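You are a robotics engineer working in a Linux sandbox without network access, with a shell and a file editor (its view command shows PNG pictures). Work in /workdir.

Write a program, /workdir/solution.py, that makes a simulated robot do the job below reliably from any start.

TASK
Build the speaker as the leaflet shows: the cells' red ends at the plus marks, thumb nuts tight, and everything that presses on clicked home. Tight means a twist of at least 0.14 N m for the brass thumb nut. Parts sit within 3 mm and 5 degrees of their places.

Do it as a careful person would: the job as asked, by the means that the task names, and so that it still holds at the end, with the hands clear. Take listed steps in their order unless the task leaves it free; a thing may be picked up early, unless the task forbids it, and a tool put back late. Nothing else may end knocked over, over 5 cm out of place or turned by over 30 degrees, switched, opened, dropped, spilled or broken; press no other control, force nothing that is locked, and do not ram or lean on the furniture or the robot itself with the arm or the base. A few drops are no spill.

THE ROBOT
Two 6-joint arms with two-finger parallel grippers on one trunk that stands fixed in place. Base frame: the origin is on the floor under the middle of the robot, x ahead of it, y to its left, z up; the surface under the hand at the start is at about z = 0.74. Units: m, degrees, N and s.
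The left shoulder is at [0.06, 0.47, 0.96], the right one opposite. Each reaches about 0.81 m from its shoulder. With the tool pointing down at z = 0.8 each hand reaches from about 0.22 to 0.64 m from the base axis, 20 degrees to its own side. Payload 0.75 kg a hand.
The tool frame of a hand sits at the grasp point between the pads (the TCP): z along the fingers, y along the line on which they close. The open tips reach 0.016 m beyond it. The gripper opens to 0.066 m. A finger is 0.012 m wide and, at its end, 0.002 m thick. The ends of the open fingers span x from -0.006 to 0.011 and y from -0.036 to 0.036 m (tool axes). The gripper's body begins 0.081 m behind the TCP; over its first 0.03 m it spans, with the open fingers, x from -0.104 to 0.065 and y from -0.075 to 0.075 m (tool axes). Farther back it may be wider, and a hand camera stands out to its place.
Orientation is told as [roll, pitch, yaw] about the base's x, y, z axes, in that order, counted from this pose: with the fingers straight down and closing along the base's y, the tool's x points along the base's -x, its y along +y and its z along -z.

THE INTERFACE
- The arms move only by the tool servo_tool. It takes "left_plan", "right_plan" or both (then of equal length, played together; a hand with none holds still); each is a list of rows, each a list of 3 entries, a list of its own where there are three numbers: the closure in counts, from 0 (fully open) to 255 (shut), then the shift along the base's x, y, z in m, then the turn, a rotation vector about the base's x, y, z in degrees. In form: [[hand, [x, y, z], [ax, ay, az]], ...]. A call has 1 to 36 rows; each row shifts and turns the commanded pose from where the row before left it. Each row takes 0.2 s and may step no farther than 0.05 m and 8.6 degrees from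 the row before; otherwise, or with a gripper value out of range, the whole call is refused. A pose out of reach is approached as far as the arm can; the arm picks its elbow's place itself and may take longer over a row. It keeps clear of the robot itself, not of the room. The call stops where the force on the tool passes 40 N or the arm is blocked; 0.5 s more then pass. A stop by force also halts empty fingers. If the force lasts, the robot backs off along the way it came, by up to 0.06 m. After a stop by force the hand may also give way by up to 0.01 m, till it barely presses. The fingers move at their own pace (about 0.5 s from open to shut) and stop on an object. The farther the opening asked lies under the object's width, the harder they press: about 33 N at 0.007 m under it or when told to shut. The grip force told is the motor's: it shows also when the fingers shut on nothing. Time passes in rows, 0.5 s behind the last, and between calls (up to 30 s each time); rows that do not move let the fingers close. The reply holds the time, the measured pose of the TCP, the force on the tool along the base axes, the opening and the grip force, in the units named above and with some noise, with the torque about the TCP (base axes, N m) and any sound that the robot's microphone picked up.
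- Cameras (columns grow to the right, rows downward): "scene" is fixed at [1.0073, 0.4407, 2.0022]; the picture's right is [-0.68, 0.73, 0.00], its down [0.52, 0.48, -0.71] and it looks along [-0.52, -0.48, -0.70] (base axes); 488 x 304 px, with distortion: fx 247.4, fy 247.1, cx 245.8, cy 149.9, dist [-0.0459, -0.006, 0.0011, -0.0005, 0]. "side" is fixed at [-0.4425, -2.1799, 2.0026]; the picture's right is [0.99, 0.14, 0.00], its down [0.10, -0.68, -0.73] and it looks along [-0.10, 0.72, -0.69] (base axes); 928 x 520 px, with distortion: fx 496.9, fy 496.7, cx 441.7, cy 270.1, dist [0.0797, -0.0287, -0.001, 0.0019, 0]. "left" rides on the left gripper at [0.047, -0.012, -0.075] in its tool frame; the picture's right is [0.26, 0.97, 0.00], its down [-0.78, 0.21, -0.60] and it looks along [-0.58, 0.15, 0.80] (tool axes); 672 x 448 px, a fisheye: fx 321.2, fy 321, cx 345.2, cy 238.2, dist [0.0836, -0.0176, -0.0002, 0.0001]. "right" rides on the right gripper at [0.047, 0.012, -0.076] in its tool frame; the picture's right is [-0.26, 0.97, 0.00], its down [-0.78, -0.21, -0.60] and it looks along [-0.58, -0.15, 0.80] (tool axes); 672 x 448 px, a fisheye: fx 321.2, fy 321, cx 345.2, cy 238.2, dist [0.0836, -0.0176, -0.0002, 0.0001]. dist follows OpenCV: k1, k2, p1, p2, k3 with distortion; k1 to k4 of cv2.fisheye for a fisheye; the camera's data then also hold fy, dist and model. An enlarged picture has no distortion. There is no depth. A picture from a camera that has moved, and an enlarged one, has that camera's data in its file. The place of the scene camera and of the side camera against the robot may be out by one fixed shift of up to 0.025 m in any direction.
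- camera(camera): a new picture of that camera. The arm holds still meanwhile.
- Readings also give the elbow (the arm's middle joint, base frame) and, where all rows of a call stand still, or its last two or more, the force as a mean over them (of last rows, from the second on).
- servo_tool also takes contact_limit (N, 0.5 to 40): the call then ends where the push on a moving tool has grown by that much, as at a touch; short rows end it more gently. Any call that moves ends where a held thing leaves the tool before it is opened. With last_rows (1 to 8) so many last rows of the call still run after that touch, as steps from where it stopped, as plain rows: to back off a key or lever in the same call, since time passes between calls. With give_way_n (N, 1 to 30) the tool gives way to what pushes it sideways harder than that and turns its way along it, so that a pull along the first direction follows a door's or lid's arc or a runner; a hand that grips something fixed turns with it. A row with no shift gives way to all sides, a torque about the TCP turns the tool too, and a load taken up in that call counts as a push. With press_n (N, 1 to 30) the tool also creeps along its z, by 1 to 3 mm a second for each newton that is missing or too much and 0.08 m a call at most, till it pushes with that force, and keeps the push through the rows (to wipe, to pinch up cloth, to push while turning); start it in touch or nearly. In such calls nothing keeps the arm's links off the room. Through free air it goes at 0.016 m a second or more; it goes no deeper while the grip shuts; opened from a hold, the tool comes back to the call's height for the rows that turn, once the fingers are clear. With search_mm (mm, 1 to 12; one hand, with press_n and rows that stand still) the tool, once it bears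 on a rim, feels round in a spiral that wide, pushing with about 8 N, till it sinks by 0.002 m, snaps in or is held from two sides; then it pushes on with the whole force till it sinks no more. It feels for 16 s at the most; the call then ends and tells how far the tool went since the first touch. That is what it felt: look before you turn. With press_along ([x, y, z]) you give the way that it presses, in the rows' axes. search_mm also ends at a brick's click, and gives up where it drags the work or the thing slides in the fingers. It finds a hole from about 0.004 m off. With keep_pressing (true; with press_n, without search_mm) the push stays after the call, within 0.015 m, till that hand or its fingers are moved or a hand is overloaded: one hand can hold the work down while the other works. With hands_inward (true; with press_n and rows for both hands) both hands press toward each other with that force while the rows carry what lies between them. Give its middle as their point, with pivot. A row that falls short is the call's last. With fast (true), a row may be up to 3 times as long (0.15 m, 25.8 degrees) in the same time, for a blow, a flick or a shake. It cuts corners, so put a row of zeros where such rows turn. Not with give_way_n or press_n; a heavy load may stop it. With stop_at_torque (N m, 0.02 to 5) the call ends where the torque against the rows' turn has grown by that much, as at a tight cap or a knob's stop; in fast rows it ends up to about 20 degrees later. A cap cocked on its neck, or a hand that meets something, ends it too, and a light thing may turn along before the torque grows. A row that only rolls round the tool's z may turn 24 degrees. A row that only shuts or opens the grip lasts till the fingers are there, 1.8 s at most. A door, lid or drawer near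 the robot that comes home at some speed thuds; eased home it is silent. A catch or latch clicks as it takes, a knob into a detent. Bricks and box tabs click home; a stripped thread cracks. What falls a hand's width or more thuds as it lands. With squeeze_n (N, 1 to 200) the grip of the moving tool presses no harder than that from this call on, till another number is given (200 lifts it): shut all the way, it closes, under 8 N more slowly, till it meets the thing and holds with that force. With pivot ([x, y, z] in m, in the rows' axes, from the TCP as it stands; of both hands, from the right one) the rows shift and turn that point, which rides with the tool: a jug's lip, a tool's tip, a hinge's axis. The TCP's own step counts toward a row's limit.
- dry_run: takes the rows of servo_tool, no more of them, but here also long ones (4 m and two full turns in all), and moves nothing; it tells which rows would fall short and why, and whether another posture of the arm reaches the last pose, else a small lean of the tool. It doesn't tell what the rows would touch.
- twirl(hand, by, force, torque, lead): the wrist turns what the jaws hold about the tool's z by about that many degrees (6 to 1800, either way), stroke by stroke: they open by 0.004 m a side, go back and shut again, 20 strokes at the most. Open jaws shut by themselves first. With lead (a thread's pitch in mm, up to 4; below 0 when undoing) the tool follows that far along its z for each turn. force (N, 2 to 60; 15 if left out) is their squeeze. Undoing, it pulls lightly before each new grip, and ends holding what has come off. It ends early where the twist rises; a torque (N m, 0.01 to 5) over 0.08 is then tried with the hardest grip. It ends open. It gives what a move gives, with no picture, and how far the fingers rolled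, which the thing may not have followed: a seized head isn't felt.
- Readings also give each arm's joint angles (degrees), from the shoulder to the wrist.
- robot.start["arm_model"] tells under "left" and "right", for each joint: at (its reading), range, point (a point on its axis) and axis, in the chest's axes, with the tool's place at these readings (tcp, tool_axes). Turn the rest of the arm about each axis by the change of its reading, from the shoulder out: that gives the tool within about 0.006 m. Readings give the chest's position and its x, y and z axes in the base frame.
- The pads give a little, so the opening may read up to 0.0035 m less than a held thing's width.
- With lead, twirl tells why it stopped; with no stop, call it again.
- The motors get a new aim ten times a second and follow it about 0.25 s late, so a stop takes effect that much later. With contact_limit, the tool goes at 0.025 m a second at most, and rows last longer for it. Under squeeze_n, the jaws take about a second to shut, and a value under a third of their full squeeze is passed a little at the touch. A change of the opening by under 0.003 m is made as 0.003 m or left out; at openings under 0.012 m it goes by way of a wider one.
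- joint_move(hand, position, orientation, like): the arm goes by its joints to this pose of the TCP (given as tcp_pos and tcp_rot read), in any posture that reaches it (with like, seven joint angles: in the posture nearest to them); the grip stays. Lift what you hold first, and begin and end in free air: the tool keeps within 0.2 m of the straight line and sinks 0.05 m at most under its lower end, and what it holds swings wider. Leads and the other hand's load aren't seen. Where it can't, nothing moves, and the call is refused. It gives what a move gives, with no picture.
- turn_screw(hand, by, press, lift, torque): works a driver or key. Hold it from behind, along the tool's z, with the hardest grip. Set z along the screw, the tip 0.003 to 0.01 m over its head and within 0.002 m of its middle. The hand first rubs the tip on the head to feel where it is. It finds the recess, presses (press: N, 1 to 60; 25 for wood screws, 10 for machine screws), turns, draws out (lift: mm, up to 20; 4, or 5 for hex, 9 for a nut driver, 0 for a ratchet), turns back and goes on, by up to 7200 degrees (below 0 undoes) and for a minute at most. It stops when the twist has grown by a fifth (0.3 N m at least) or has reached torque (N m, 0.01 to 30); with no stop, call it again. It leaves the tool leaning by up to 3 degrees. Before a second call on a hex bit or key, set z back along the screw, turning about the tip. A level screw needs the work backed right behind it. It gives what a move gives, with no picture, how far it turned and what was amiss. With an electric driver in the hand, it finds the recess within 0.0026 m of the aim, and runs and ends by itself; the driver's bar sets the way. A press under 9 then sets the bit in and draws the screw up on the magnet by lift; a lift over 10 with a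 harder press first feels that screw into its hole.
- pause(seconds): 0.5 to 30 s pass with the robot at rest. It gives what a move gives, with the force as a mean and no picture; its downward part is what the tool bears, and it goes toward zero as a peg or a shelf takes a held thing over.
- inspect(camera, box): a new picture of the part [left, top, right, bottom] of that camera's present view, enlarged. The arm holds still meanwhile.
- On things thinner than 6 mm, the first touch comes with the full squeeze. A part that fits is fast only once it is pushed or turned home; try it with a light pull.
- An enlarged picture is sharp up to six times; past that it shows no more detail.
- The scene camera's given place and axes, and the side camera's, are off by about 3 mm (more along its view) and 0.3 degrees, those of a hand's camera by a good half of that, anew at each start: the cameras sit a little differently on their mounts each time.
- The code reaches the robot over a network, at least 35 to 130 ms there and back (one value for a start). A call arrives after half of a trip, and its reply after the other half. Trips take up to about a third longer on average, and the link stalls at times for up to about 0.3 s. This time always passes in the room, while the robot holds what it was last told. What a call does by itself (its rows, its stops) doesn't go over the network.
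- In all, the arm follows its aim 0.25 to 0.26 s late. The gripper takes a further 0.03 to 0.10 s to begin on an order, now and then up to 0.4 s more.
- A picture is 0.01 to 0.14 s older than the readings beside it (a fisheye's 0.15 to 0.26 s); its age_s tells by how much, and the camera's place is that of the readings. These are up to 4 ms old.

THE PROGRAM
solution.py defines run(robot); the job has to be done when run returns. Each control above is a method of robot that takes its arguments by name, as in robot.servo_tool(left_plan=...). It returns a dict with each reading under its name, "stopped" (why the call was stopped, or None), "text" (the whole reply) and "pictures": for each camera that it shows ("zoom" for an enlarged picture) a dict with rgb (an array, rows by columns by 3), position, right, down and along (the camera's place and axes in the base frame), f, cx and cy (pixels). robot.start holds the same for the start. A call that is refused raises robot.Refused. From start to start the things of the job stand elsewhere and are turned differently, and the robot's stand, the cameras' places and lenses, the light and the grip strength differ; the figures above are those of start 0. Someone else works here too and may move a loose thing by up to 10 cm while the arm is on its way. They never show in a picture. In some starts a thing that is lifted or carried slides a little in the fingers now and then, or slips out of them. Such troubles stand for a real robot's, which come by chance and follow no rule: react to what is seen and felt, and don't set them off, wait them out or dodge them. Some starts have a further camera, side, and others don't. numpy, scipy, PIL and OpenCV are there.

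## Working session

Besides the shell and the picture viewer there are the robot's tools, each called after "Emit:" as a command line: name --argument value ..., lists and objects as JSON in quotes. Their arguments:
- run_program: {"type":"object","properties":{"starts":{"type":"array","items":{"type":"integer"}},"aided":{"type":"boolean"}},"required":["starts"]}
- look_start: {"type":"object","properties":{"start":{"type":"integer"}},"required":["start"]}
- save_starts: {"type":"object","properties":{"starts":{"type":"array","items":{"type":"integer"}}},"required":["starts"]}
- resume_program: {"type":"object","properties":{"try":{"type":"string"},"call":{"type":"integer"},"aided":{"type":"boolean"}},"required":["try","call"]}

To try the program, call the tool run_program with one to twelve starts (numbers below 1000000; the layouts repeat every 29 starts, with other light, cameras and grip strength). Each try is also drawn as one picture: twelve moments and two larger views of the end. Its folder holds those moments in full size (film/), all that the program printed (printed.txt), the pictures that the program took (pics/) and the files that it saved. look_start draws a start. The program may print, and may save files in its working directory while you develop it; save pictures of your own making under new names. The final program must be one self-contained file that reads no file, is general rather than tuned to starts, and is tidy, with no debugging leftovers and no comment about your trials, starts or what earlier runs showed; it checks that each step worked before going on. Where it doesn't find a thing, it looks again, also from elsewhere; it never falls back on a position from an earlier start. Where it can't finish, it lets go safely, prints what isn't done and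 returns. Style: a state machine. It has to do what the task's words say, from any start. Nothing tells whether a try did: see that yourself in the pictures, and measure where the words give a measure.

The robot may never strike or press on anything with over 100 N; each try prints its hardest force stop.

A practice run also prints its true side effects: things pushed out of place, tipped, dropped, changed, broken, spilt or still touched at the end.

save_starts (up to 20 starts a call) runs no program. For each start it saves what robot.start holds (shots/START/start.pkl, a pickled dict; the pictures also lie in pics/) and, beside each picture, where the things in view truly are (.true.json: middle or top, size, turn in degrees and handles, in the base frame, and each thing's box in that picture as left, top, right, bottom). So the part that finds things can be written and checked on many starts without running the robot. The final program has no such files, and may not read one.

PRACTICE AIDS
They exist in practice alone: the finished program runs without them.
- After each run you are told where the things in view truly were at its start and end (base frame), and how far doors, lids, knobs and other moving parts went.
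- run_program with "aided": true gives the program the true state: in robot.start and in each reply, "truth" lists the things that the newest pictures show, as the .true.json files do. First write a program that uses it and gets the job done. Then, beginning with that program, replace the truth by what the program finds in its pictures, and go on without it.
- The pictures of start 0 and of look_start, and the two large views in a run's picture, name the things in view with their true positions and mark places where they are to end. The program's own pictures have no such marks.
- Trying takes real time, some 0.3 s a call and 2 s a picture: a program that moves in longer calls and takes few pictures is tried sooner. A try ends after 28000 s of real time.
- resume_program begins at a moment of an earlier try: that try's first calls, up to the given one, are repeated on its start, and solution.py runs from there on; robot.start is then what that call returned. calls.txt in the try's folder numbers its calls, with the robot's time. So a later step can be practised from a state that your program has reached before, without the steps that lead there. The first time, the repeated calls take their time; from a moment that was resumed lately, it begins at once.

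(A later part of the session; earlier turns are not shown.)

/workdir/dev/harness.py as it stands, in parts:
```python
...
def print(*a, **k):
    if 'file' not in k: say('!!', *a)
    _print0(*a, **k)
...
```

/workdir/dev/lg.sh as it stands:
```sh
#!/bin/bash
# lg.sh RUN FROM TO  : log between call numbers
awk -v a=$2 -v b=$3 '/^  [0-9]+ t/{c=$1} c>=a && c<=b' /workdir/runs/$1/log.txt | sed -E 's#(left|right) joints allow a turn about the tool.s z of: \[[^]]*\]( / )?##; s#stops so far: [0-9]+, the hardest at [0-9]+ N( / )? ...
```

```bash
cd /workdir; dev/lg.sh 028_start19 289 1420 200 | grep -v "^ view\|^ [0-9]* t[0-9]* [lr] n[0-9]* d[^s]*$" | cut -c1-170 | head -230
```

```text
 left 6.5
STATE check call 293 step 4 thumb nut left t386 real8
 pin front panel s0.91 a0.91 sh0.72 t1.00 (291.5 -2.8 792.8 | -0.3 0.9 -90.7) d[-0.08 -0. 0.1 -0.04 1.1 0.19]
 pin thumb nut s0.97 a0.97 sh1.00 t1.00 (251.8 114.0 799.3 | -0.3 0.7 -90.7) d[0.2 0.03 0. -0.19 -0.79 4.59]
 off seat [0.2 0.03 0. -0.19 -0.79 4.59]
STATE screw call 294 step 4 thumb nut left t386 real10
 295 t387 joint l n0 d {'position': [0.25448059895860053, 0.11102741843032266, 0.8621453035783814], 'orientation': [0.16575990327111864, 2.0909226253560984, -58.304987195
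 pin front panel s0.99 a0.99 sh0.45 t1.00 (291.8 -4.4 792.3 | -0.2 1.0 -90.7) d[-0.07 0.16 0.07 0.29 -1.61 -0.51]
 pin thumb nut s0.96 a0.96 sh1.00 t1.00 (251.4 113.1 799.5 | -0.0 0.8 -90.7) d[0.19 0.14 -0. -0.72 0.01 5.25]
 off seat [0.19 0.14 -0. -0.72 0.01 5.25]
 astray [4.37 -7.5 38.77]
 306 t404 l n14 d[0. 0. 0.] {'stop_at_torque': 0.12}-> p[250. 120.8 813.3] F[-1.7 5.4 2.3] T[-0.13 -0.15 0.03] o19.3 g33 
 pin front panel s1.00 a1.00 sh0.40 t1.00 (292.5 -4.7 792.4 | -0.2 0.9 -91.2) d[0.11 -0.04 -0.55 0.77 -0.28 0.11]
 pin thumb nut s0.94 a0.94 sh1.00 t1.00 (253.6 113.1 799.3 | -0.3 0.8 -91.2) d[0.07 -0.09 0. -0.42 -0.12 4.8]
 off seat [0.07 -0.09 0. -0.42 -0.12 4.8]
 astray [-0.38 -1.68 -3.14]
 314 t419 l n14 d[0. 0. 0.] {'stop_at_torque': 0.12}-> p[251.7 121.4 815.] F[-3.3 6.7 1.4] T[-0.28 -0.12 0.11] o19.3 g33 
 pin front panel s1.00 a1.00 sh0.41 t1.00 (293.2 -3.9 792.2 | -0.2 0.8 -91.6) d[0.05 0.01 -0.4 0.68 0.75 -0.24]
 pin thumb nut s0.97 a0.97 sh1.00 t1.00 (255.1 114.2 798.2 | -0.1 0.7 -91.6) d[0.08 0.09 -0. -0.36 -0.03 3.84]
 off seat [0.08 0.09 -0. -0.36 -0.03 3.84]
 astray [0.56 -0.54 -0.64]
 319 t430 l n14 d[0. 0. 0.] {'stop_at_torque': 0.12}-> p[252.1 121.7 814.5] F[-1.2 3.4 0.] T[-0.12 -0.17 -0.03] o19.4 g33 
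 pin front panel s1.00 a1.00 sh0.44 t1.00 (293.3 -3.6 792.2 | -0.1 0.8 -91.6) d[0.05 0.1 -0.02 0.12 0.35 0.02]
 pin thumb nut s0.97 a0.97 sh1.00 t1.00 (255.2 114.5 797.5 | -0.1 0.8 -91.6) d[-0.05 -0.04 0. -0.48 -0.06 2.93]
 off seat [-0.05 -0.04 0. -0.48 -0.06 2.93]
 astray [0.42 -0.72 -0.44]
 324 t443 l n14 d[0. 0. 0.] {'stop_at_torque': 0.12}-> p[252.3 121.4 814.] F[1.1 -0.9 0.5] T[0.13 -0.03 -0.05] o19.4 g34 
 pin front panel s1.00 a1.00 sh0.44 t1.00 (292.7 -3.7 792.2 | 0.0 0.7 -91.7) d[0.02 0.08 -0.08 -0.62 -0.08 -0.04]
 pin thumb nut s0.96 a0.96 sh1.00 t1.00 (255.0 114.4 796.7 | -0.1 0.7 -91.7) d[0.05 -0.09 0. -0.2 -0.18 2.04]
 off seat [0.05 -0.09 0. -0.2 -0.18 2.04]
 astray [0.76 -0.83 0.08]
 329 t454 l n14 d[0. 0. 0.] {'stop_at_torque': 0.12}-> p[252.4 121.6 813.8] F[-0.3 -0.8 -0.3] T[0.09 -0.05 -0.04] o19.4 g33 
 pin front panel s1.00 a1.00 sh0.44 t1.00 (292.7 -3.6 792.1 | 0.0 0.7 -91.7) d[0.02 0.01 0.02 -0. 0.04 -0.04]
 pin thumb nut s0.97 a0.97 sh1.00 t1.00 (254.8 114.4 795.8 | 0.0 0.8 -91.7) d[-0.04 0.02 -0. -0.38 -0.17 1.14]
 off seat [-0.04 0.02 -0. -0.38 -0.17 1.14]
 astray [0.46 -0.21 0.62]
 334 t468 l n27 d[0. 0. 0.] {'stop_at_torque': 0.12}-> p[251.9 122.4 813.] F[-0.2 2.1 0.] T[0.04 0.02 0.05] o19.3 g33 
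 pin front panel s1.00 a1.00 sh0.44 t1.00 (292.8 -2.9 792.1 | 0.0 0.7 -91.8) d[0. 0.01 -0.07 0.08 0.71 0.01]
 pin thumb nut s0.97 a0.97 sh1.00 t1.00 (255.0 115.2 795.0 | -0.1 0.8 -91.8) d[-0.08 -0.1 0. -0.4 -0.15 0.33]
 off seat [-0.08 -0.1 0. -0.4 -0.15 0.33]
 astray [0.56 -0.58 1.01]
 339 t483 l n27 d[0. 0. 0.] {'stop_at_torque': 0.12}-> p[252.6 122.5 813.] F[0.6 -3.2 0.2] T[-0.07 0.03 -0.29] o19.4 g33 stopped in row 25 (left hand): the torque grew by
 torques [-0.03 0. 0. 0.18 0.24 0.4]
STATE check call 345 step 4 thumb nut left t492 real225
 pin front panel s0.98 a0.98 sh0.44 t1.00 (294.6 -0.7 792.0 | 0.2 0.8 -93.3) d[-0.03 0.19 -1.56 1.79 2.21 -0.17]
 pin thumb nut s1.00 a1.00 sh1.00 t1.00 (259.8 118.1 793.9 | 0.1 0.5 -93.3) d[0.21 -0.11 0. -0.59 -0.37 -0.66]
 off seat [0.21 -0.11 0. -0.59 -0.37 -0.66]
STATE choose call 346 step 4 thumb nut left t492 real226
 plan left lean 0 spot None
STATE pick call 346 step 5 thumb nut left t492 real226
 pin thumb nut s0.99 a0.99 sh1.00 t1.00 (324.5 276.5 747.9 | -0.2 0.2 -40.0) d[-0.07 -0.19 0. 2.22 -0.11 4.73]
 pin thumb nut s0.99 a0.99 sh1.00 t1.00 (324.6 276.7 747.6 | -0.3 0.2 -40.0) d[-0.06 -0.12 0. 0.05 0.19 -0.33]
STATE place call 359 step 5 thumb nut left t510 real240
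 pin thumb nut s0.98 a0.98 sh0.82 t0.83 (351.3 103.2 832.8 | 0.0 1.5 -53.3) d[-0.71 -0.22 0.01 1.99 -2.23 0.98]
 pin front panel s0.89 a0.89 sh0.70 t1.00 (293.9 1.7 789.7 | -0.1 0.7 -93.2) d[0.1 -0.3 0.14 -0.73 2.43 -2.26]
 pin stud s0.88 a0.88 sh1.00 t1.00 (341.0 115.8 792.5 | -0.1 0.6 -93.2) d[0.05 -0.01 0. -0.29 -0.46 0.01]
 pin thumb nut s0.95 a0.95 sh0.82 t0.83 (341.3 116.7 811.7 | 0.1 0.3 -53.2) d[-0.03 -0.08 0. 0.08 -0.05 -0.12]
 pin front panel s0.95 a0.95 sh0.54 t1.00 (293.8 1.0 790.3 | 0.1 0.6 -93.1) d[0.01 0.14 0.03 -0.02 -0.71 0.55]
STATE insert call 364 step 5 thumb nut left t515 real247
 above [-0.07 -0.11 -0.01 0.04 0.03 -2.03]
 left 6.3 miss [-0.25 -0.16 -0.08 0.01 -0.37 6.29]
STATE press call 374 step 5 thumb nut left t525 real261
 left 6.3
STATE check call 378 step 5 thumb nut left t531 real270
 pin front panel s0.93 a0.93 sh0.58 t1.00 (294.0 1.8 790.2 | -0.1 0.6 -92.9) d[0. -0.15 0.2 0.17 0.82 -0.1]
 pin thumb nut s1.00 a1.00 sh1.00 t1.00 (341.0 115.9 797.6 | -0.2 0.2 -92.9) d[0.44 -0.1 0. 0.08 -0.68 4.7]
 off seat [0.44 -0.1 0. 0.08 -0.68 4.7]
STATE screw call 379 step 5 thumb nut left t531 real271
STATE choose call 379 step 5 thumb nut left t531 real271
 plan right lean 0 spot None
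STATE pick call 380 step 6 thumb nut right t534 real274
 pin thumb nut s0.12 a0.41 sh1.00 t0.00 (592.7 -264.6 745.4 | 0.0 -0.1 20.0) d[0.07 0. -0. -3.82 -11.89 0.13]
STATE search call 384 step 6 thumb nut right t540 real279
 shell (294.1 1.3 744.3 | -0.1 0.6 -92.9) edge 0.22702956097166707 trays ['(409.9 317.1 740.0 | 0.0 0.0 5.8)', '(441.3 -320.7 740.0 | 0.0 0.0 0.8)']
 stock grille 1.00 (460.5 -260.6 743.1 | 0.0 0.0 -0.0)
 stock tweeter 0.89 (395.5 -391.6 740.7 | -0.0 0.0 0.0)
 stock tweeter 0.95 (402.4 -224.3 740.3 | 0.0 -0.0 -0.0)
 stock volume knob 0.73 (394.6 -320.1 743.6 | -0.0 -0.0 -0.0)
 stock green cap 0.88 (341.7 -377.3 742.3 | 0.0 0.1 -0.0)
 stock white cap 0.82 (348.2 -244.5 744.5 | 0.0 -0.0 -0.0)
 stock orange cap 0.88 (341.4 -321.9 743.6 | 0.0 -0.0 -0.0)
 stock grille 0.94 (461.9 -381.0 743.1 | 0.0 0.1 -0.0)
 stock driver 0.90 (545.4 -260.0 743.1 | -0.0 0.0 0.0)
 stock thumb nut 0.85 (316.3 335.3 743.2 | 0.0 -0.1 -0.0)
STATE choose call 386 step 6 thumb nut right t542 real282
 plan left lean 0 spot (387.0 0.0 740.0 | 0.0 0.0 0.0)
STATE pick call 388 step 6 thumb nut left t548 real286
 pin thumb nut s0.96 a0.96 sh1.00 t1.00 (322.9 336.6 747.3 | -0.3 -0.0 -30.0) d[-0.1 -0.32 -0. 6.6 1.3 4.18]
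 pin thumb nut s0.99 a0.99 sh1.00 t1.00 (322.8 336.8 747.6 | -0.5 0.1 -30.0) d[-0.11 -0.16 -0. -0.09 0.23 0.26]
STATE set_down call 403 step 6 thumb nut left t564 real301
 pin thumb nut s0.96 a0.96 sh0.79 t0.83 (396.5 -4.8 781.6 | -0.1 0.3 -39.9) d[-0.85 -0.34 -0. 1.08 -0.58 1.03]
 pin front panel s0.71 a1.00 sh0.21 t1.00 (293.8 2.0 790.6 | 0.3 0.6 -93.0) d[0.02 0.36 -0.08 -0.18 0.13 0.45]
STATE choose call 417 step 6 thumb nut left t582 real321
 plan right lean 0 spot None
STATE pick call 419 step 6 thumb nut right t588 real326
 pin thumb nut s0.99 a0.99 sh1.00 t1.00 (388.5 -1.5 736.9 | 0.2 0.0 30.0) d[-0.01 0.23 -0. 0.22 -0.18 -3.14]
STATE place call 437 step 6 thumb nut right t608 real343
 pin thumb nut s0.96 a0.96 sh0.81 t1.00 (250.0 -102.7 836.2 | -0.5 -0.0 67.3) d[0.42 -0.42 0. 0.08 0.49 0.45]
 pin front panel s0.75 a0.75 sh0.79 t1.00 (293.0 3.4 783.6 | 0.3 0.5 -92.4) d[0.1 0.39 0.53 -0.98 1.53 -6.54]
 pin stud s0.71 a0.71 sh1.00 t1.00 (246.7 -112.5 789.0 | 0.3 0.6 -92.4) d[-0.01 0. 0. -0.41 -0.76 -0.02]
 pin thumb nut s0.94 a0.94 sh0.81 t1.00 (244.9 -113.6 806.5 | 0.8 1.2 67.5) d[-0.29 0.23 -0. 0.06 0.19 -0.63]
 pin front panel s0.70 a0.70 sh0.43 t0.70 (293.0 2.2 784.4 | 0.3 0.6 -92.4) d[-0.01 0.01 -0.03 -0.01 -1.18 0.75]
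STATE insert call 442 step 6 thumb nut right t614 real351
 above [0.13 0.02 -0.03 -0.38 -0.17 0.44]
 left 3.7 miss [0.17 -0.12 0.03 0.51 0.65 3.7]
STATE press call 450 step 6 thumb nut right t622 real364
 left 3.7
STATE check call 454 step 6 thumb nut right t627 real374
 pin front panel s0.78 a0.78 sh0.83 t1.00 (293.0 2.8 783.8 | 0.4 0.4 -92.4) d[0.11 0.09 0.05 -0.05 0.58 -0.52]
 pin thumb nut s0.96 a0.96 sh1.00 t1.00 (246.9 -112.5 793.1 | 0.3 0.6 -92.4) d[-0.12 -0.11 0. -0.24 -0.16 4.04]
 off seat [-0.12 -0.11 0. -0.24 -0.16 4.04]
STATE screw call 455 step 6 thumb nut right t627 real375
 456 t628 joint r n0 d {'position': [0.24885557667594166, -0.10084793286893376, 0.860396067004424], 'orientation': [1.7306623469448252, 0.33468254812247533, 66.2773703208
 pin front panel s0.87 a0.87 sh0.52 t1.00 (293.0 2.8 784.6 | 0.7 0.2 -92.8) d[0.24 0.24 -0.36 0. 0.07 0.79]
 pin thumb nut s0.94 a0.94 sh1.00 t1.00 (245.2 -113.3 793.4 | -0.4 -0.2 -92.8) d[0.43 -1.07 -0. -1.26 -1.21 3.86]
 off seat [0.43 -1.07 -0. -1.26 -1.21 3.86]
 astray [5.76 12.33 40.31]
 466 t643 r n14 d[0. 0. 0.] {'stop_at_torque': 0.12}-> p[240.8 -118.8 813.1] F[0.6 -1. 8.1] T[0.03 0.06 0.] o20.6 g33 
 pin front panel s0.96 a0.96 sh0.47 t1.00 (291.3 1.7 784.5 | 0.3 0.0 -93.1) d[0.17 -0.35 -0.3 -1.64 -1.18 -0.15]
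 pin thumb nut s0.93 a0.93 sh1.00 t1.00 (243.2 -113.7 792.9 | -0.6 -0.2 -93.1) d[0.27 -0.92 -0. -0.95 -0.74 4.1]
 off seat [0.27 -0.92 -0. -0.95 -0.74 4.1]
 astray [-0.64 -0.49 -1.52]
 475 t659 r n14 d[0. 0. 0.] {'stop_at_torque': 0.12}-> p[238.9 -118.1 813.2] F[-3. -3.8 2.9] T[0.25 -0.15 0.07] o20.2 g32 
 pin front panel s0.93 a0.93 sh0.50 t1.00 (289.5 0.5 784.4 | 0.1 0.0 -93.4) d[-0. -0.22 -0.33 -1.79 -1.21 -0.09]
 pin thumb nut s1.00 a1.00 sh1.00 t1.00 (240.8 -114.6 791.9 | -0.8 -0.1 -93.4) d[0.12 -0.85 -0. -0.9 -0.69 3.4]
 off seat [0.12 -0.85 -0. -0.9 -0.69 3.4]
 astray [1.48 0.64 0.07]
 485 t675 r n14 d[0. 0. 0.] {'stop_at_torque': 0.12}-> p[236.4 -119.7 812.] F[0.1 3.1 7.] T[0.06 0.08 0.09] o19.4 g33 
 pin front panel s0.95 a0.95 sh0.49 t1.00 (288.3 -0.4 784.4 | 0.1 -0.0 -93.8) d[0.06 0. -0.45 -1.22 -0.81 0.03]
 pin thumb nut s0.94 a0.94 sh1.00 t1.00 (238.7 -115.0 790.9 | -0.7 -0.4 -93.8) d[0.33 -0.81 -0. -0.88 -0.7 2.49]
 off seat [0.33 -0.81 -0. -0.88 -0.7 2.49]
 astray [1.06 -0.2 -0.35]
 490 t687 r n14 d[0. 0. 0.] {'stop_at_torque': 0.12}-> p[236.2 -119.3 810.6] F[-0.3 0.3 3.3] T[-0.12 0.12 0.08] o19.4 g34 
 pin front panel s0.97 a0.97 sh0.48 t1.00 (287.9 -1.1 784.6 | 0.0 -0.1 -93.9) d[0.06 -0.06 -0.07 -0.44 -0.7 0.15]
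 pin thumb nut s0.94 a0.94 sh1.00 t1.00 (238.2 -115.7 790.2 | -0.7 -0.3 -93.9) d[0.2 -0.76 -0. -0.85 -0.68 1.74]
 off seat [0.2 -0.76 -0. -0.85 -0.68 1.74]
 astray [0.86 0.56 -0.71]
 495 t699 r n14 d[0. 0. 0.] {'stop_at_torque': 0.12}-> p[235.7 -119.3 809.8] F[0.9 1.8 -0.7] T[-0.14 0.21 0.07] o19.4 g32 
 pin front panel s0.96 a0.96 sh0.47 t1.00 (287.7 -1.5 784.9 | -0.0 -0.1 -94.0) d[-0. -0.04 -0.06 -0.16 -0.47 0.27]
 pin thumb nut s0.99 a0.99 sh1.00 t1.00 (237.9 -116.1 789.6 | -0.7 -0.4 -94.0) d[0.32 -0.69 -0. -0.81 -0.67 0.89]
 off seat [0.32 -0.69 -0. -0.81 -0.67 0.89]
 astray [1.1 0.01 -0.94]
 500 t712 r n27 d[0. 0. 0.] {'stop_at_torque': 0.12}-> p[235.1 -120.7 808.6] F[0.3 -0.5 -0.1] T[0.06 0.05 0.01] o19.4 g33 
 pin front panel s0.96 a0.96 sh0.47 t1.00 (286.9 -2.5 784.5 | 0.1 -0.1 -94.0) d[0.02 0.05 -0.03 -0.8 -1.01 -0.4]
 pin thumb nut s0.94 a0.94 sh1.00 t1.00 (237.0 -117.1 788.2 | -0.5 -0.1 -94.0) d[0.02 -0.51 -0. -0.92 -0.71 -0.1]
 off seat [0.02 -0.51 -0. -0.92 -0.71 -0.1]
 astray [0.8 -0.07 -0.59]
 505 t727 r n27 d[0. 0. 0.] {'stop_at_torque': 0.12}-> p[232.7 -120.4 808.2] F[-0.8 1. -0.6] T[0.11 -0.05 -0.31] o19.4 g33 stopped in row 24 (right hand): the torque grew
 torques [0. 0. 0.02 0.3 0.31]
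STATE check call 510 step 6 thumb nut right t734 real539
 pin front panel s0.99 a0.99 sh0.51 t1.00 (285.8 -3.5 785.3 | -0.2 -0.4 -94.3) d[0.25 -0.28 -0.35 -1.15 -0.99 0.87]
 pin thumb nut s0.94 a0.94 sh1.00 t1.00 (235.5 -117.7 787.6 | -0.6 -0.3 -94.3) d[-0.07 -0.34 -0. -0.52 -0.6 -0.83]
 off seat [-0.07 -0.34 -0. -0.52 -0.6 -0.83]
STATE choose call 511 step 6 thumb nut right t734 real540
STATE search call 511 step 7 thumb nut right t734 real540
 spot thumb nut s0.93 (315.1 397.6 742.9 | 0.0 0.1 -0.0) 
 shell (286.0 -3.2 739.4 | -0.2 -0.4 -94.3) edge 0.22702956097166707 trays ['(409.9 317.1 740.0 | 0.0 0.0 5.8)', '(441.3 -320.7 740.0 | 0.0 0.0 0.8)']
 stock grille 1.00 (460.5 -260.6 743.1 | 0.0 0.0 -0.0)
 stock tweeter 0.89 (395.5 -391.6 740.7 | -0.0 0.0 0.0)
 stock tweeter 0.95 (402.4 -224.3 740.3 | 0.0 -0.0 -0.0)
 stock volume knob 0.73 (394.6 -320.1 743.6 | -0.0 -0.0 -0.0)
 stock green cap 0.88 (341.7 -377.3 742.3 | 0.0 0.1 -0.0)
 stock white cap 0.82 (348.2 -244.5 744.5 | 0.0 -0.0 -0.0)
 stock orange cap 0.88 (341.4 -321.9 743.6 | 0.0 -0.0 -0.0)
 stock grille 0.94 (461.9 -381.0 743.1 | 0.0 0.1 -0.0)
 stock driver 0.90 (545.4 -260.0 743.1 | -0.0 0.0 0.0)
 stock thumb nut 0.93 (315.1 397.6 742.9 | 0.0 0.1 -0.0)
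STATE choose call 528 step 7 thumb nut left t772 real571
 plan left lean 0 spot (387.0 0.0 740.0 | 0.0 0.0 0.0)
STATE pick call 528 step 7 thumb nut left t772 real571
 pin thumb nut s1.00 a1.00 sh1.00 t1.00 (317.3 394.9 747.4 | -0.3 0.1 -20.0) d[-0.02 -0.33 0. 2.27 -2.67 4.47]
 pin thumb nut s1.00 a1.00 sh1.00 t1.00 (317.1 395.1 747.2 | -0.5 0.2 -20.0) d[-0.1 -0.19 -0. -0.25 0.18 -0.14]
STATE set_down call 541 step 7 thumb nut left t787 real584
 pin thumb nut s1.00 a1.00 sh0.75 t0.83 (394.4 -8.3 783.3 | -0.6 1.5 -60.0) d[-1.8 -0.84 0. 1.13 -1.41 1.15]
 pin front panel s0.53 a0.96 sh0.17 t1.00 (286.5 -1.9 785.1 | 0.0 -0.3 -95.3) d[-0.03 0.26 -0.92 0.73 1.59 -0.25]
STATE choose call 553 step 7 thumb nut left t804 real603
 plan right lean 0 spot None
STATE pick call 555 step 7 thumb nut right t810 real607
 pin thumb nut s1.00 a1.00 sh1.00 t1.00 (387.1 -1.8 736.9 | 0.2 0.1 60.0) d[-0.13 0.18 0. -0.2 0.52 -3.13]
STATE place call 572 step 7 thumb nut right t830 real624
 pin thumb nut s0.94 a0.94 sh0.81 t1.00 (322.3 -116.2 829.7 | -0.2 -0.3 55.4) d[-0.32 0.06 -0. -0.38 -0.39 0.08]
 pin front panel s0.71 a0.71 sh0.69 t1.00 (286.7 -3.4 784.5 | -0.3 -0.2 -94.6) d[-0.11 -0.07 -0.27 0.89 0.16 -0.78]
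 pin stud s0.81 a0.81 sh1.00 t1.00 (318.0 -123.8 788.2 | -0.3 -0.3 -94.6) d[0.02 0.01 0. -0.08 -0.51 0.02]
 pin thumb nut s0.93 a0.93 sh0.81 t1.00 (317.9 -125.8 806.8 | -0.0 -0.3 55.5) d[0.02 0.16 0. -0.02 0.04 -0.08]
 pin front panel s0.70 a0.70 sh0.53 t0.70 (286.9 -3.4 784.9 | -0.3 -0.3 -94.6) d[0.04 -0.02 -0.03 0.27 -0.03 0.31]
STATE insert call 577 step 7 thumb nut right t835 real631
 above [0.09 0.17 -0.1 -0.28 0.37 -1.73]
 left 5.0 miss [0.17 0.02 -0.06 0.03 0.29 4.96]
STATE press call 585 step 7 thumb nut right t843 real643
 left 4.9
STATE check call 589 step 7 thumb nut right t849 real654
 pin front panel s0.76 a0.76 sh0.57 t1.00 (286.9 -3.3 784.6 | -0.4 -0.1 -94.6) d[-0.23 -0.04 0.04 -0.01 0.07 -0.24]
 pin thumb nut s0.99 a0.99 sh1.00 t1.00 (318.6 -123.5 793.0 | -0.2 0.6 -94.6) d[-0.66 0.2 -0. 0.21 -0.25 4.26]
 off seat [-0.66 0.2 -0. 0.21 -0.25 4.26]
STATE screw call 590 step 7 thumb nut right t849 real655
STATE choose call 590 step 7 thumb nut right t849 real655
 plan right lean 6 spot None
STATE pick call 590 step 8 driver right t849 real655
 pin driver s0.93 a0.93 sh1.00 t1.00 (545.7 -260.5 741.8 | -0.1 0.2 20.0) d[-0.13 -0.07 0. 0.28 -0.57 -1.29]
STATE place call 601 step 8 driver right t863 real668
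 pin driver s0.84 a0.84 sh0.95 t1.00 (303.8 83.3 816.4 | -0.4 0.3 65.4) d[-0.01 0.28 -0. -0.24 0.3 -0.4]
 pin front panel s0.91 a0.91 sh0.38 t1.00 (286.6 -4.4 783.2 | 0.3 -0.1 -94.4) d[0.07 0.7 0.21 -0.36 -1.05 -1.44]
 pin driver s0.82 a0.82 sh0.94 t1.00 (291.2 61.7 793.3 | 0.5 0.2 65.4) d[0.01 0.03 -0. -0.03 0.01 0.02]
 pin front panel s0.87 a0.87 sh0.48 t1.00 (286.7 -3.7 783.3 | 0.1 0.1 -94.5) d[-0.2 -0.26 -0.07 0.11 0.64 0.15]
STATE insert call 606 step 8 driver right t870 real675
 above [-0.13 0.08 -0.17 -0.28 0.27 -0.91]
 left -1.3 miss [0.13 -0.12 0. 0.79 0.4 -1.33]
STATE press call 622 step 8 driver right t886 real693
 left -1.3
 left -1.3
 left -1.4
 left -1.6
 left -1.7
 left -1.7
STATE check call 631 step 8 driver right t901 real738
 pin front panel s0.88 a0.88 sh0.66 t1.00 (286.4 -4.7 783.4 | 0.1 0.3 -94.5) d[-0.23 0.02 0.02 -0.26 -0.92 0.06]
 pin driver s0.92 a0.92 sh0.89 t1.00 (292.3 63.0 759.4 | 0.6 0.9 -94.5) d[-0.61 0.48 -0. 0.68 -0.04 -1.64]
 off seat [-0.61 0.48 -0. 0.68 -0.04 -1.64]
STATE push call 632 step 8 driver right t901 real738
 left 11.4
 left 11.4
 left 11.3
 left 11.3
 646 t917 r n3 d[-1. -2.6 -4.8] -> p[291.4 63.7 817.9] F[1. 1.6 3.1] T[-0.01 -0.06 0.02] o45.8 g0 stopped in row 3 (right hand): the force on the tool passed its limit at
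STATE check call 650 step 8 driver right t922 real775
 pin front panel s0.91 a0.91 sh0.69 t1.00 (286.5 -4.3 783.5 | 0.1 0.3 -94.5) d[-0.01 0.03 -0.02 0.07 0.4 0.09]
 pin driver s0.90 a0.90 sh0.86 t1.00 (292.6 63.6 759.5 | 0.4 0.9 -94.5) d[-0.55 0.29 0. 0.81 0.23 -1.55]
 off seat [-0.55 0.29 0. 0.81 0.23 -1.55]
STATE push call 651 step 8 driver right t922 real776
 left 11.0
```

```bash
cd /workdir; dev/lg.sh 028_start19 606 650 330 | grep -v "^ view\|^ pin"; grep -o "heard[^/]*" runs/028_start19/log.txt | sort | uniq -c; dev/lg.sh 028_start19 339 345 300
```

```text
 607 t871 r n2 d[-0.6 1.7 -13.7] -> p[291.6 62.6 840.8] F[-4.5 -11.7 -1.2] T[0.18 0.03 -0.03] o50.8 g33 
 608 t872 r n2 d[-2.2 0.4 -2.1] -> p[289.9 62.2 840.6] F[-6.2 -15.4 -0.5] T[0.16 -0.17 -0.02] o50.8 g33 
 609 t873 r n2 d[0.4 2. -1.7] -> p[290.1 64.9 839.2] F[-3.1 -7.8 1.3] T[-0.14 0.04 -0.01] o50.8 g33 
 610 t874 r n2 d[1.9 -1.1 10.1] -> p[289.7 64.1 837.5] F[2.8 6. -3.5] T[0.22 -0.06 -0.02] o50.8 g33 
 611 t875 r n2 d[-0.1 -0.6 -0.3] -> p[289.7 63.7 836.9] F[6. 14.4 -2.3] T[-0.09 0.11 0.01] o50.8 g33 
 above [-0.13 0.08 -0.17 -0.28 0.27 -0.91]
 612 t876 r n2 d[-1. -1.6 -11.3] -> p[288.5 61. 828.1] F[5.1 9.5 -1.9] T[-0.14 -0.03 -0.03] o50.8 g33 
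 613 t877 r n2 d[1.6 3.2 -5.9] -> p[290.4 64.7 832.] F[-3.9 -7.7 0.9] T[-0.16 0.13 -0.02] o50.8 g33 
 614 t878 r n2 d[-2.1 -3.5 -5.] -> p[289.3 65. 830.9] F[0. -0.6 2.1] T[0.01 -0.09 0.04] o50.8 g33 
 615 t879 r n2 d[1. -1.1 -2.9] -> p[289.1 63.6 827.4] F[-0.8 -1.2 3.] T[-0.1 0.12 -0.01] o50.8 g33 
 616 t880 r n2 d[0.5 0.4 -3.2] -> p[290. 63.7 825.5] F[0.8 0.4 3.2] T[-0.17 0.18 0.] o50.8 g33 
 617 t881 r n2 d[-0.9 0.1 -3.] -> p[289.6 63.6 821.4] F[0.2 2.6 2.4] T[-0.17 0.13 -0.03] o50.8 g33 
 618 t882 r n2 d[0.7 -0. -3.1] -> p[289.8 63. 817.7] F[-1.3 -3.9 2.] T[-0.2 0.18 -0.03] o50.8 g33 
 619 t883 r n2 d[-0.5 0.6 -3.4] -> p[290.6 63.9 813.9] F[1.8 2.9 1.7] T[-0.17 0.22 -0.02] o50.8 g33 
 620 t884 r n2 d[-0.3 -0.3 -3.3] -> p[290.3 63.6 810.6] F[0.6 2.9 2.7] T[-0.25 0.01 0.03] o50.8 g33 
 621 t884 r n2 d[0.3 0.7 -1.4] -> p[289.9 61.8 807.1] F[-6. -14. 0.4] T[0.23 -0.01 -0.01] o50.8 g33 
 622 t886 r n2 d[-1. 0. -5.4] -> p[290.9 63.7 807.] F[4. 7.4 9.3] T[-0.4 0.12 0.03] o50.8 g33 
 left -1.3 miss [0.13 -0.12 0. 0.79 0.4 -1.33]
STATE press call 622 step 8 driver right t886 real693
 623 t887 r n4 d[-0.5 -5.7 -6.3] -> p[290.8 63.6 807.] F[0.1 2.2 7.4] T[0.11 0.19 -0.06] o50.8 g32 
 left -1.3
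 624 t888 r n4 d[-1.1 -3.1 -6.7] -> p[290.8 63.3 807.] F[-2.3 -5.7 10.3] T[0.24 -0.04 0.] o50.8 g33 
 left -1.3
 625 t890 r n4 d[-1.2 -3.3 -6.6] -> p[290.8 63.2 806.9] F[5.1 12.9 17.5] T[-0.11 0.44 -0.01] o50.8 g33 
 left -1.4
 626 t891 r n4 d[-1.3 -3.1 -6.7] -> p[290.6 63.1 806.7] F[3.3 8.4 19.4] T[-0.08 0.27 0.01] o50.8 g33 
 left -1.6
 627 t892 r n4 d[-1.5 -3.2 -6.7] -> p[290.6 62.9 806.6] F[-0.6 -0.4 23.] T[0.33 0.33 0.01] o50.8 g33 
 left -1.7
 628 t894 r n4 d[-1.3 -3.4 -6.5] -> p[290.7 62.9 806.6] F[5.5 11.7 30.9] T[-0.14 0.57 0.08] o50.8 g32 
 left -1.7
 629 t897 r n12 d[8.8 22.1 49.3] -> p[291.1 62.9 807.8] F[1.5 5.1 0.3] T[-0.23 0.03 0.07] o50.8 g33 
 630 t898 r n3 d[0. 0. 0.] -> p[291. 62.9 807.7] F[2.7 5.7 0.7] T[-0.24 0.03 0.04] o60.8 g0 
 631 t901 r n8 d[12.1 21.2 40.7] -> p[302.4 85.8 851.9] F[-8.4 -20.3 -0.2] T[0.21 -0.19 0.] o60.8 g0 
STATE check call 631 step 8 driver right t901 real738
 off seat [-0.61 0.48 -0. 0.68 -0.04 -1.64]
STATE push call 632 step 8 driver right t901 real738
 633 t902 r n3 d[0. 0. 0.] -> p[302.6 85.5 852.] F[-8.2 -18.1 -1.4] T[0.2 -0.03 -0.01] o45.8 g0 
 634 t903 r n3 d[-13. -20.1 -16.1] -> p[290.6 61.9 821.5] F[9.1 20.1 -3.5] T[-0.26 0.01 0.02] o45.8 g0 
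 635 t904 r n2 d[0.6 1.3 2.6] -> p[290.8 62.6 824.2] F[6.4 15.1 -3.1] T[-0.2 -0.01 0.06] o45.8 g0 
 636 t905 r n2 d[-0.4 -1.5 -14.8] -> p[291.8 62.7 824.7] F[-3.1 -7.6 1.3] T[-0.12 0.16 -0.02] o45.8 g0 
 637 t906 r n2 d[-1.2 0.5 -2.9] -> p[291.4 63.9 822.2] F[-2.9 -6. 2.] T[-0.09 -0.06 0.] o45.8 g0 
 638 t907 r n2 d[-0.2 -1.8 -3.4] -> p[291.4 63.7 819.8] F[1.7 4.2 2.9] T[-0.22 -0.01 0.06] o45.8 g0 
 639 t908 r n2 d[-0.4 -0.6 -3.6] -> p[291.2 63.4 818.] F[2.7 5.8 7.6] T[-0.32 -0.02 -0.01] o45.8 g0 
 640 t909 r n2 d[0.6 1. -0.9] -> p[291.3 63.5 818.] F[-5.4 -14.6 3.8] T[0.13 -0.32 0.03] o45.8 g0 
 641 t910 r n2 d[-0.6 -1.1 -4.5] -> p[291.4 63.6 817.9] F[-2.4 -5.2 9.3] T[-0.31 0.06 -0.04] o45.8 g0 
 642 t912 r n5 d[-2.1 -9. -13.8] -> p[291.6 63.7 817.9] F[-1.5 -5. 14.8] T[0.06 -0.3 -0.05] o45.8 g0 
 left 11.4
 643 t913 r n4 d[-1.6 -4.3 -9.9] -> p[291.7 63.8 817.8] F[3.2 9. 24.4] T[-0.31 0.17 0.01] o45.8 g0 
 left 11.4
 644 t914 r n4 d[-1.5 -3.7 -8.3] -> p[291.7 63.8 817.7] F[4.1 11.6 30.1] T[-0.37 0.1 0.07] o45.8 g0 
 left 11.3
 645 t916 r n4 d[-1.3 -3.1 -6.6] -> p[291.7 63.6 817.7] F[1.5 3.7 31.1] T[0.16 0.12 0.08] o45.8 g0 
 left 11.3
 646 t917 r n3 d[-1. -2.6 -4.8] -> p[291.4 63.7 817.9] F[1. 1.6 3.1] T[-0.01 -0.06 0.02] o45.8 g0 stopped in row 3 (right hand): the force on the tool passed its limit at 40 N (the readings are from after the stop); the commanded pose is now the measured one
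 647 t918 r n3 d[0. 0. -0.] -> p[291.4 63.8 818.] F[0.5 2.9 0.8] T[-0.11 0.01 0.05] o45.8 g0 
 648 t919 r n1 d[0.8 2.1 16.1] -> p[290.6 62.3 821.2] F[-0.6 -0.7 -5.2] T[0.17 -0.09 0.01] o45.8 g0 
 649 t920 r n3 d[0. 0. 0.] -> p[290.6 63.5 821.8] F[7.4 15.4 -3.] T[-0.25 0.01 0.03] o63.8 g0 
 650 t922 r n7 d[9.4 15.7 32.] -> p[299.3 83.5 869.4] F[-7.8 -18.4 -0.7] T[0.24 -0.02 -0.01] o63.8 g0 
STATE check call 650 step 8 driver right t922 real775
 off seat [-0.55 0.29 0. 0.81 0.23 -1.55]
STATE push call 651 step 8 driver right t922 real776
 339 t483 l n27 d[0. 0. 0.] {'stop_at_torque': 0.12}-> p[252.6 122.5 813.] F[0.6 -3.2 0.2] T[-0.07 0.03 -0.29] o19.4 g33 stopped in row 25 (left hand): the torque grew by the amount asked; the commanded pose is now the measured one
 340 t484 l n4 d[0. 0. 0.] -> p[252.6 122.5 812.9] F[0.7 -2.3 0.] T[0.09 0.07 0.02] o19.3 g33 
 341 t486 l n4 d[0. 0. 0.] -> p[254. 123.1 812.8] F[1.1 -1.7 -0.3] T[0.04 0.07 0.23] o19.4 g33 
 342 t487 l n4 d[0. 0. 0.] -> p[255.6 124.6 812.8] F[1. -0.4 0.2] T[0.1 0.07 0.29] o19.4 g33 
 343 t489 l n4 d[0. 0. 0.] -> p[256. 124.6 812.7] F[1.4 -0.6 -1.1] T[0.12 0.09 0.45] o19.4 g34 
 torques [-0.03 0. 0. 0.18 0.24 0.4]
 344 t490 l n3 d[0. 0. 0.] -> p[253.7 123.5 812.8] F[0.1 0.5 0.1] T[0.07 0.06 0.05] o33.4 g0 
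 345 t492 l n8 d[-11.2 0.3 53.5] -> p[243.4 123.2 861.8] F[1.9 -4.4 -3.9] T[-0.18 -0.11 -0.07] o33.4 g0 
STATE check call 345 step 4 thumb nut left t492 real225
 view 8 left call 346 (246.7 117.1 864.3 | -0.0 -0.1 -15.2)
 pin front panel s0.98 a0.98 sh0.44 t1.00 (294.6 -0.7 792.0 | 0.2 0.8 -93.3) d[-0.03 0.19 -1.56 1.79 2.21 -0.17]
 pin thumb nut s1.00 a1.00 sh1.00 t1.00 (259.8 118.1 793.9 | 0.1 0.5 -93.3) d[0.21 -0.11 0. -0.59 -0.37 -0.66]
 off seat [0.21 -0.11 0. -0.59 -0.37 -0.66]
STATE choose call 346 step 4 thumb nut left t492 real226
 plan left lean 0 spot None
STATE pick call 346 step 5 thumb nut left t492 real226
```

```bash
cd /workdir; grep -n "view" runs/028_start19/log.txt | awk '$5>595' | head -8; ls runs/028_start19/film; ls start0/pics; timeout 100 python3 dev/vw.py 028_start19 "[43,44,45,46]" 600 2 nofit
```

```text
8: view 0 left call 294 (255.7 105.9 859.7 | -0.2 0.7 -92.0)
16: view 1 left call 298 (255.7 106.4 857.6 | -0.3 0.8 123.0)
31: view 2 left call 309 (253.1 112.1 815.6 | 0.2 -0.2 165.6)
43: view 3 left call 317 (255.6 114.4 817.0 | -0.0 0.2 105.9)
52: view 4 left call 322 (255.5 114.5 816.5 | -0.1 0.1 147.7)
61: view 5 left call 327 (255.7 114.3 816.2 | -0.0 0.1 113.6)
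70: view 6 left call 332 (255.2 114.9 815.8 | -0.2 0.3 152.4)
79: view 7 left call 337 (255.5 115.3 815.4 | -0.0 0.3 92.4)
00_379s.png
01_427s.png
02_449s.png
03_498s.png
04_554s.png
05_618s.png
06_651s.png
07_727s.png
08_808s.png
09_897s.png
10_945s.png
11_1013s.png
000_left.json
000_left.png
000_right.json
000_right.png
000_scene.json
000_scene.png
000_side.json
000_side.png
```

View /tmp/a.png

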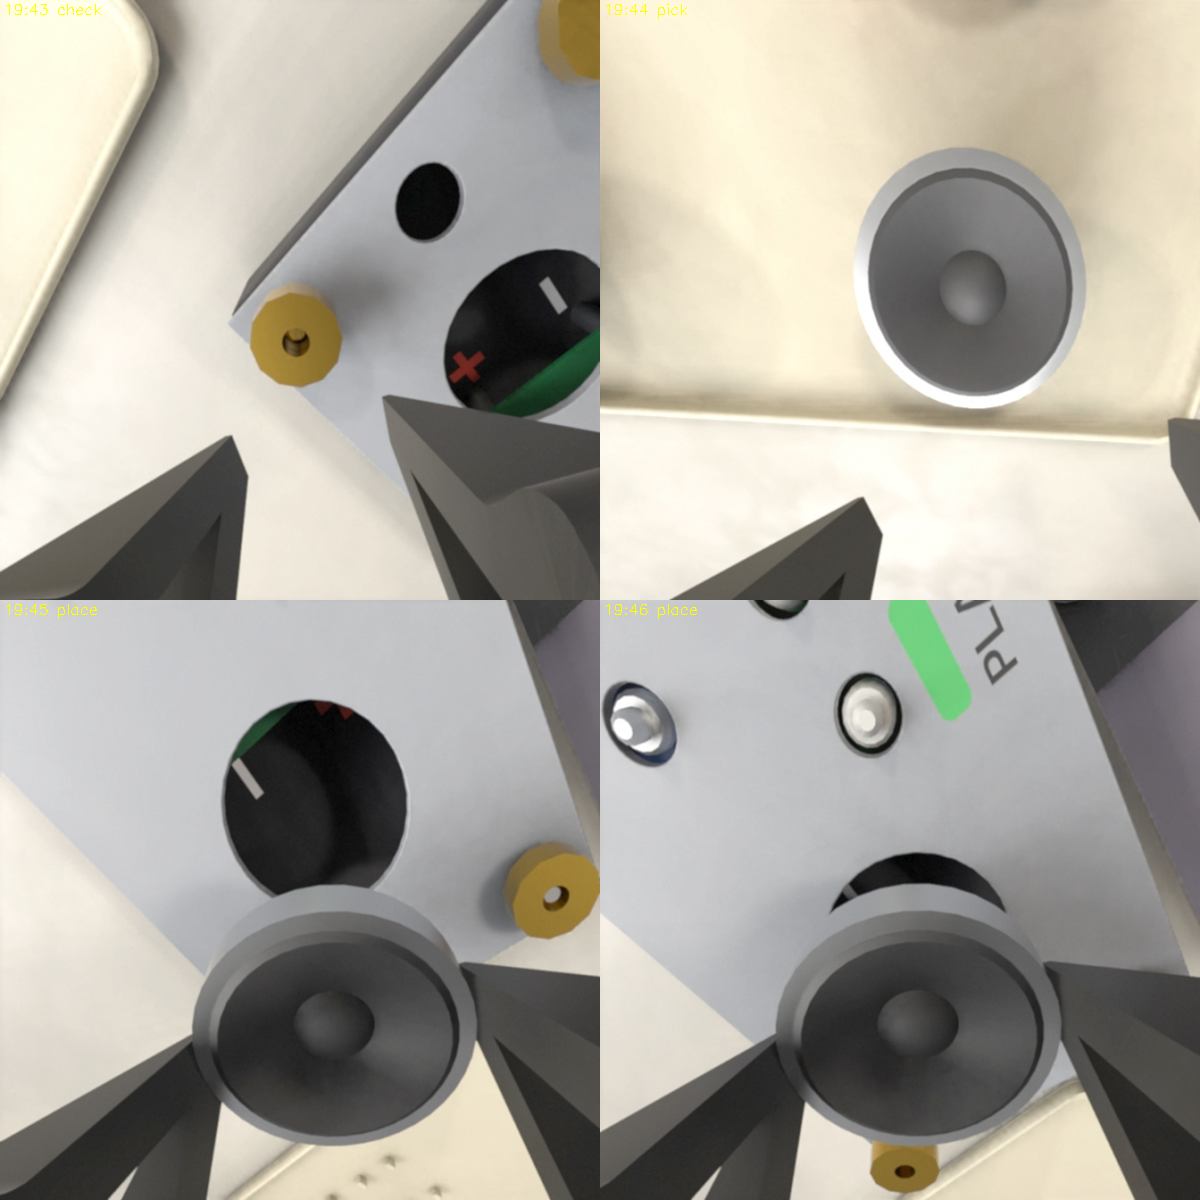

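```bash
cd /workdir; ls -la pics | head -30; ls /tmp/*.png 2>/dev/null | head -30; for d in runs/00*; do echo $d $(ls $d | tr '\n' ' ' | cut -c1-150); done
```

```text
total 8
drwxr-xr-x 2 agent agent 4096 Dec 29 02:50 .
drwxr-xr-x 9 agent agent 4096 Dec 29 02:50 ..
/tmp/a.png
/tmp/b.png
/tmp/c.png
/tmp/left.png
/tmp/right.png
runs/002_start1 pics
runs/004_start0 calls.txt film.png pics printed.txt solution.py
runs/005_start0 calls.txt film.png printed.txt solution.py
runs/006_start2 calls.txt film.png printed.txt solution.py
runs/007_start2 calls.txt film.png log.pkl printed.txt solution.py
runs/008_start15 calls.txt film.png log.pkl printed.txt solution.py
runs/008_start19 calls.txt film.png log.pkl printed.txt solution.py
runs/008_start2 calls.txt film.png log.pkl printed.txt solution.py
runs/009_start19 calls.txt film.png printed.txt solution.py
```

```bash
cd /workdir; ls runs/004_start0/pics runs/002_start1/pics | head -40; python3 - <<'E'
from PIL import Image
a=Image.open('start0/pics/000_scene.png'); print(a.size); a=a.resize((a.width*3,a.height*3),Image.LANCZOS); a.save('/tmp/a.png')
E
```

```text
runs/002_start1/pics:
000_left.png
000_scene.png

runs/004_start0/pics:
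002_right.png
003_zoom.png
008_right.png
013_zoom.png
(488, 304)
```

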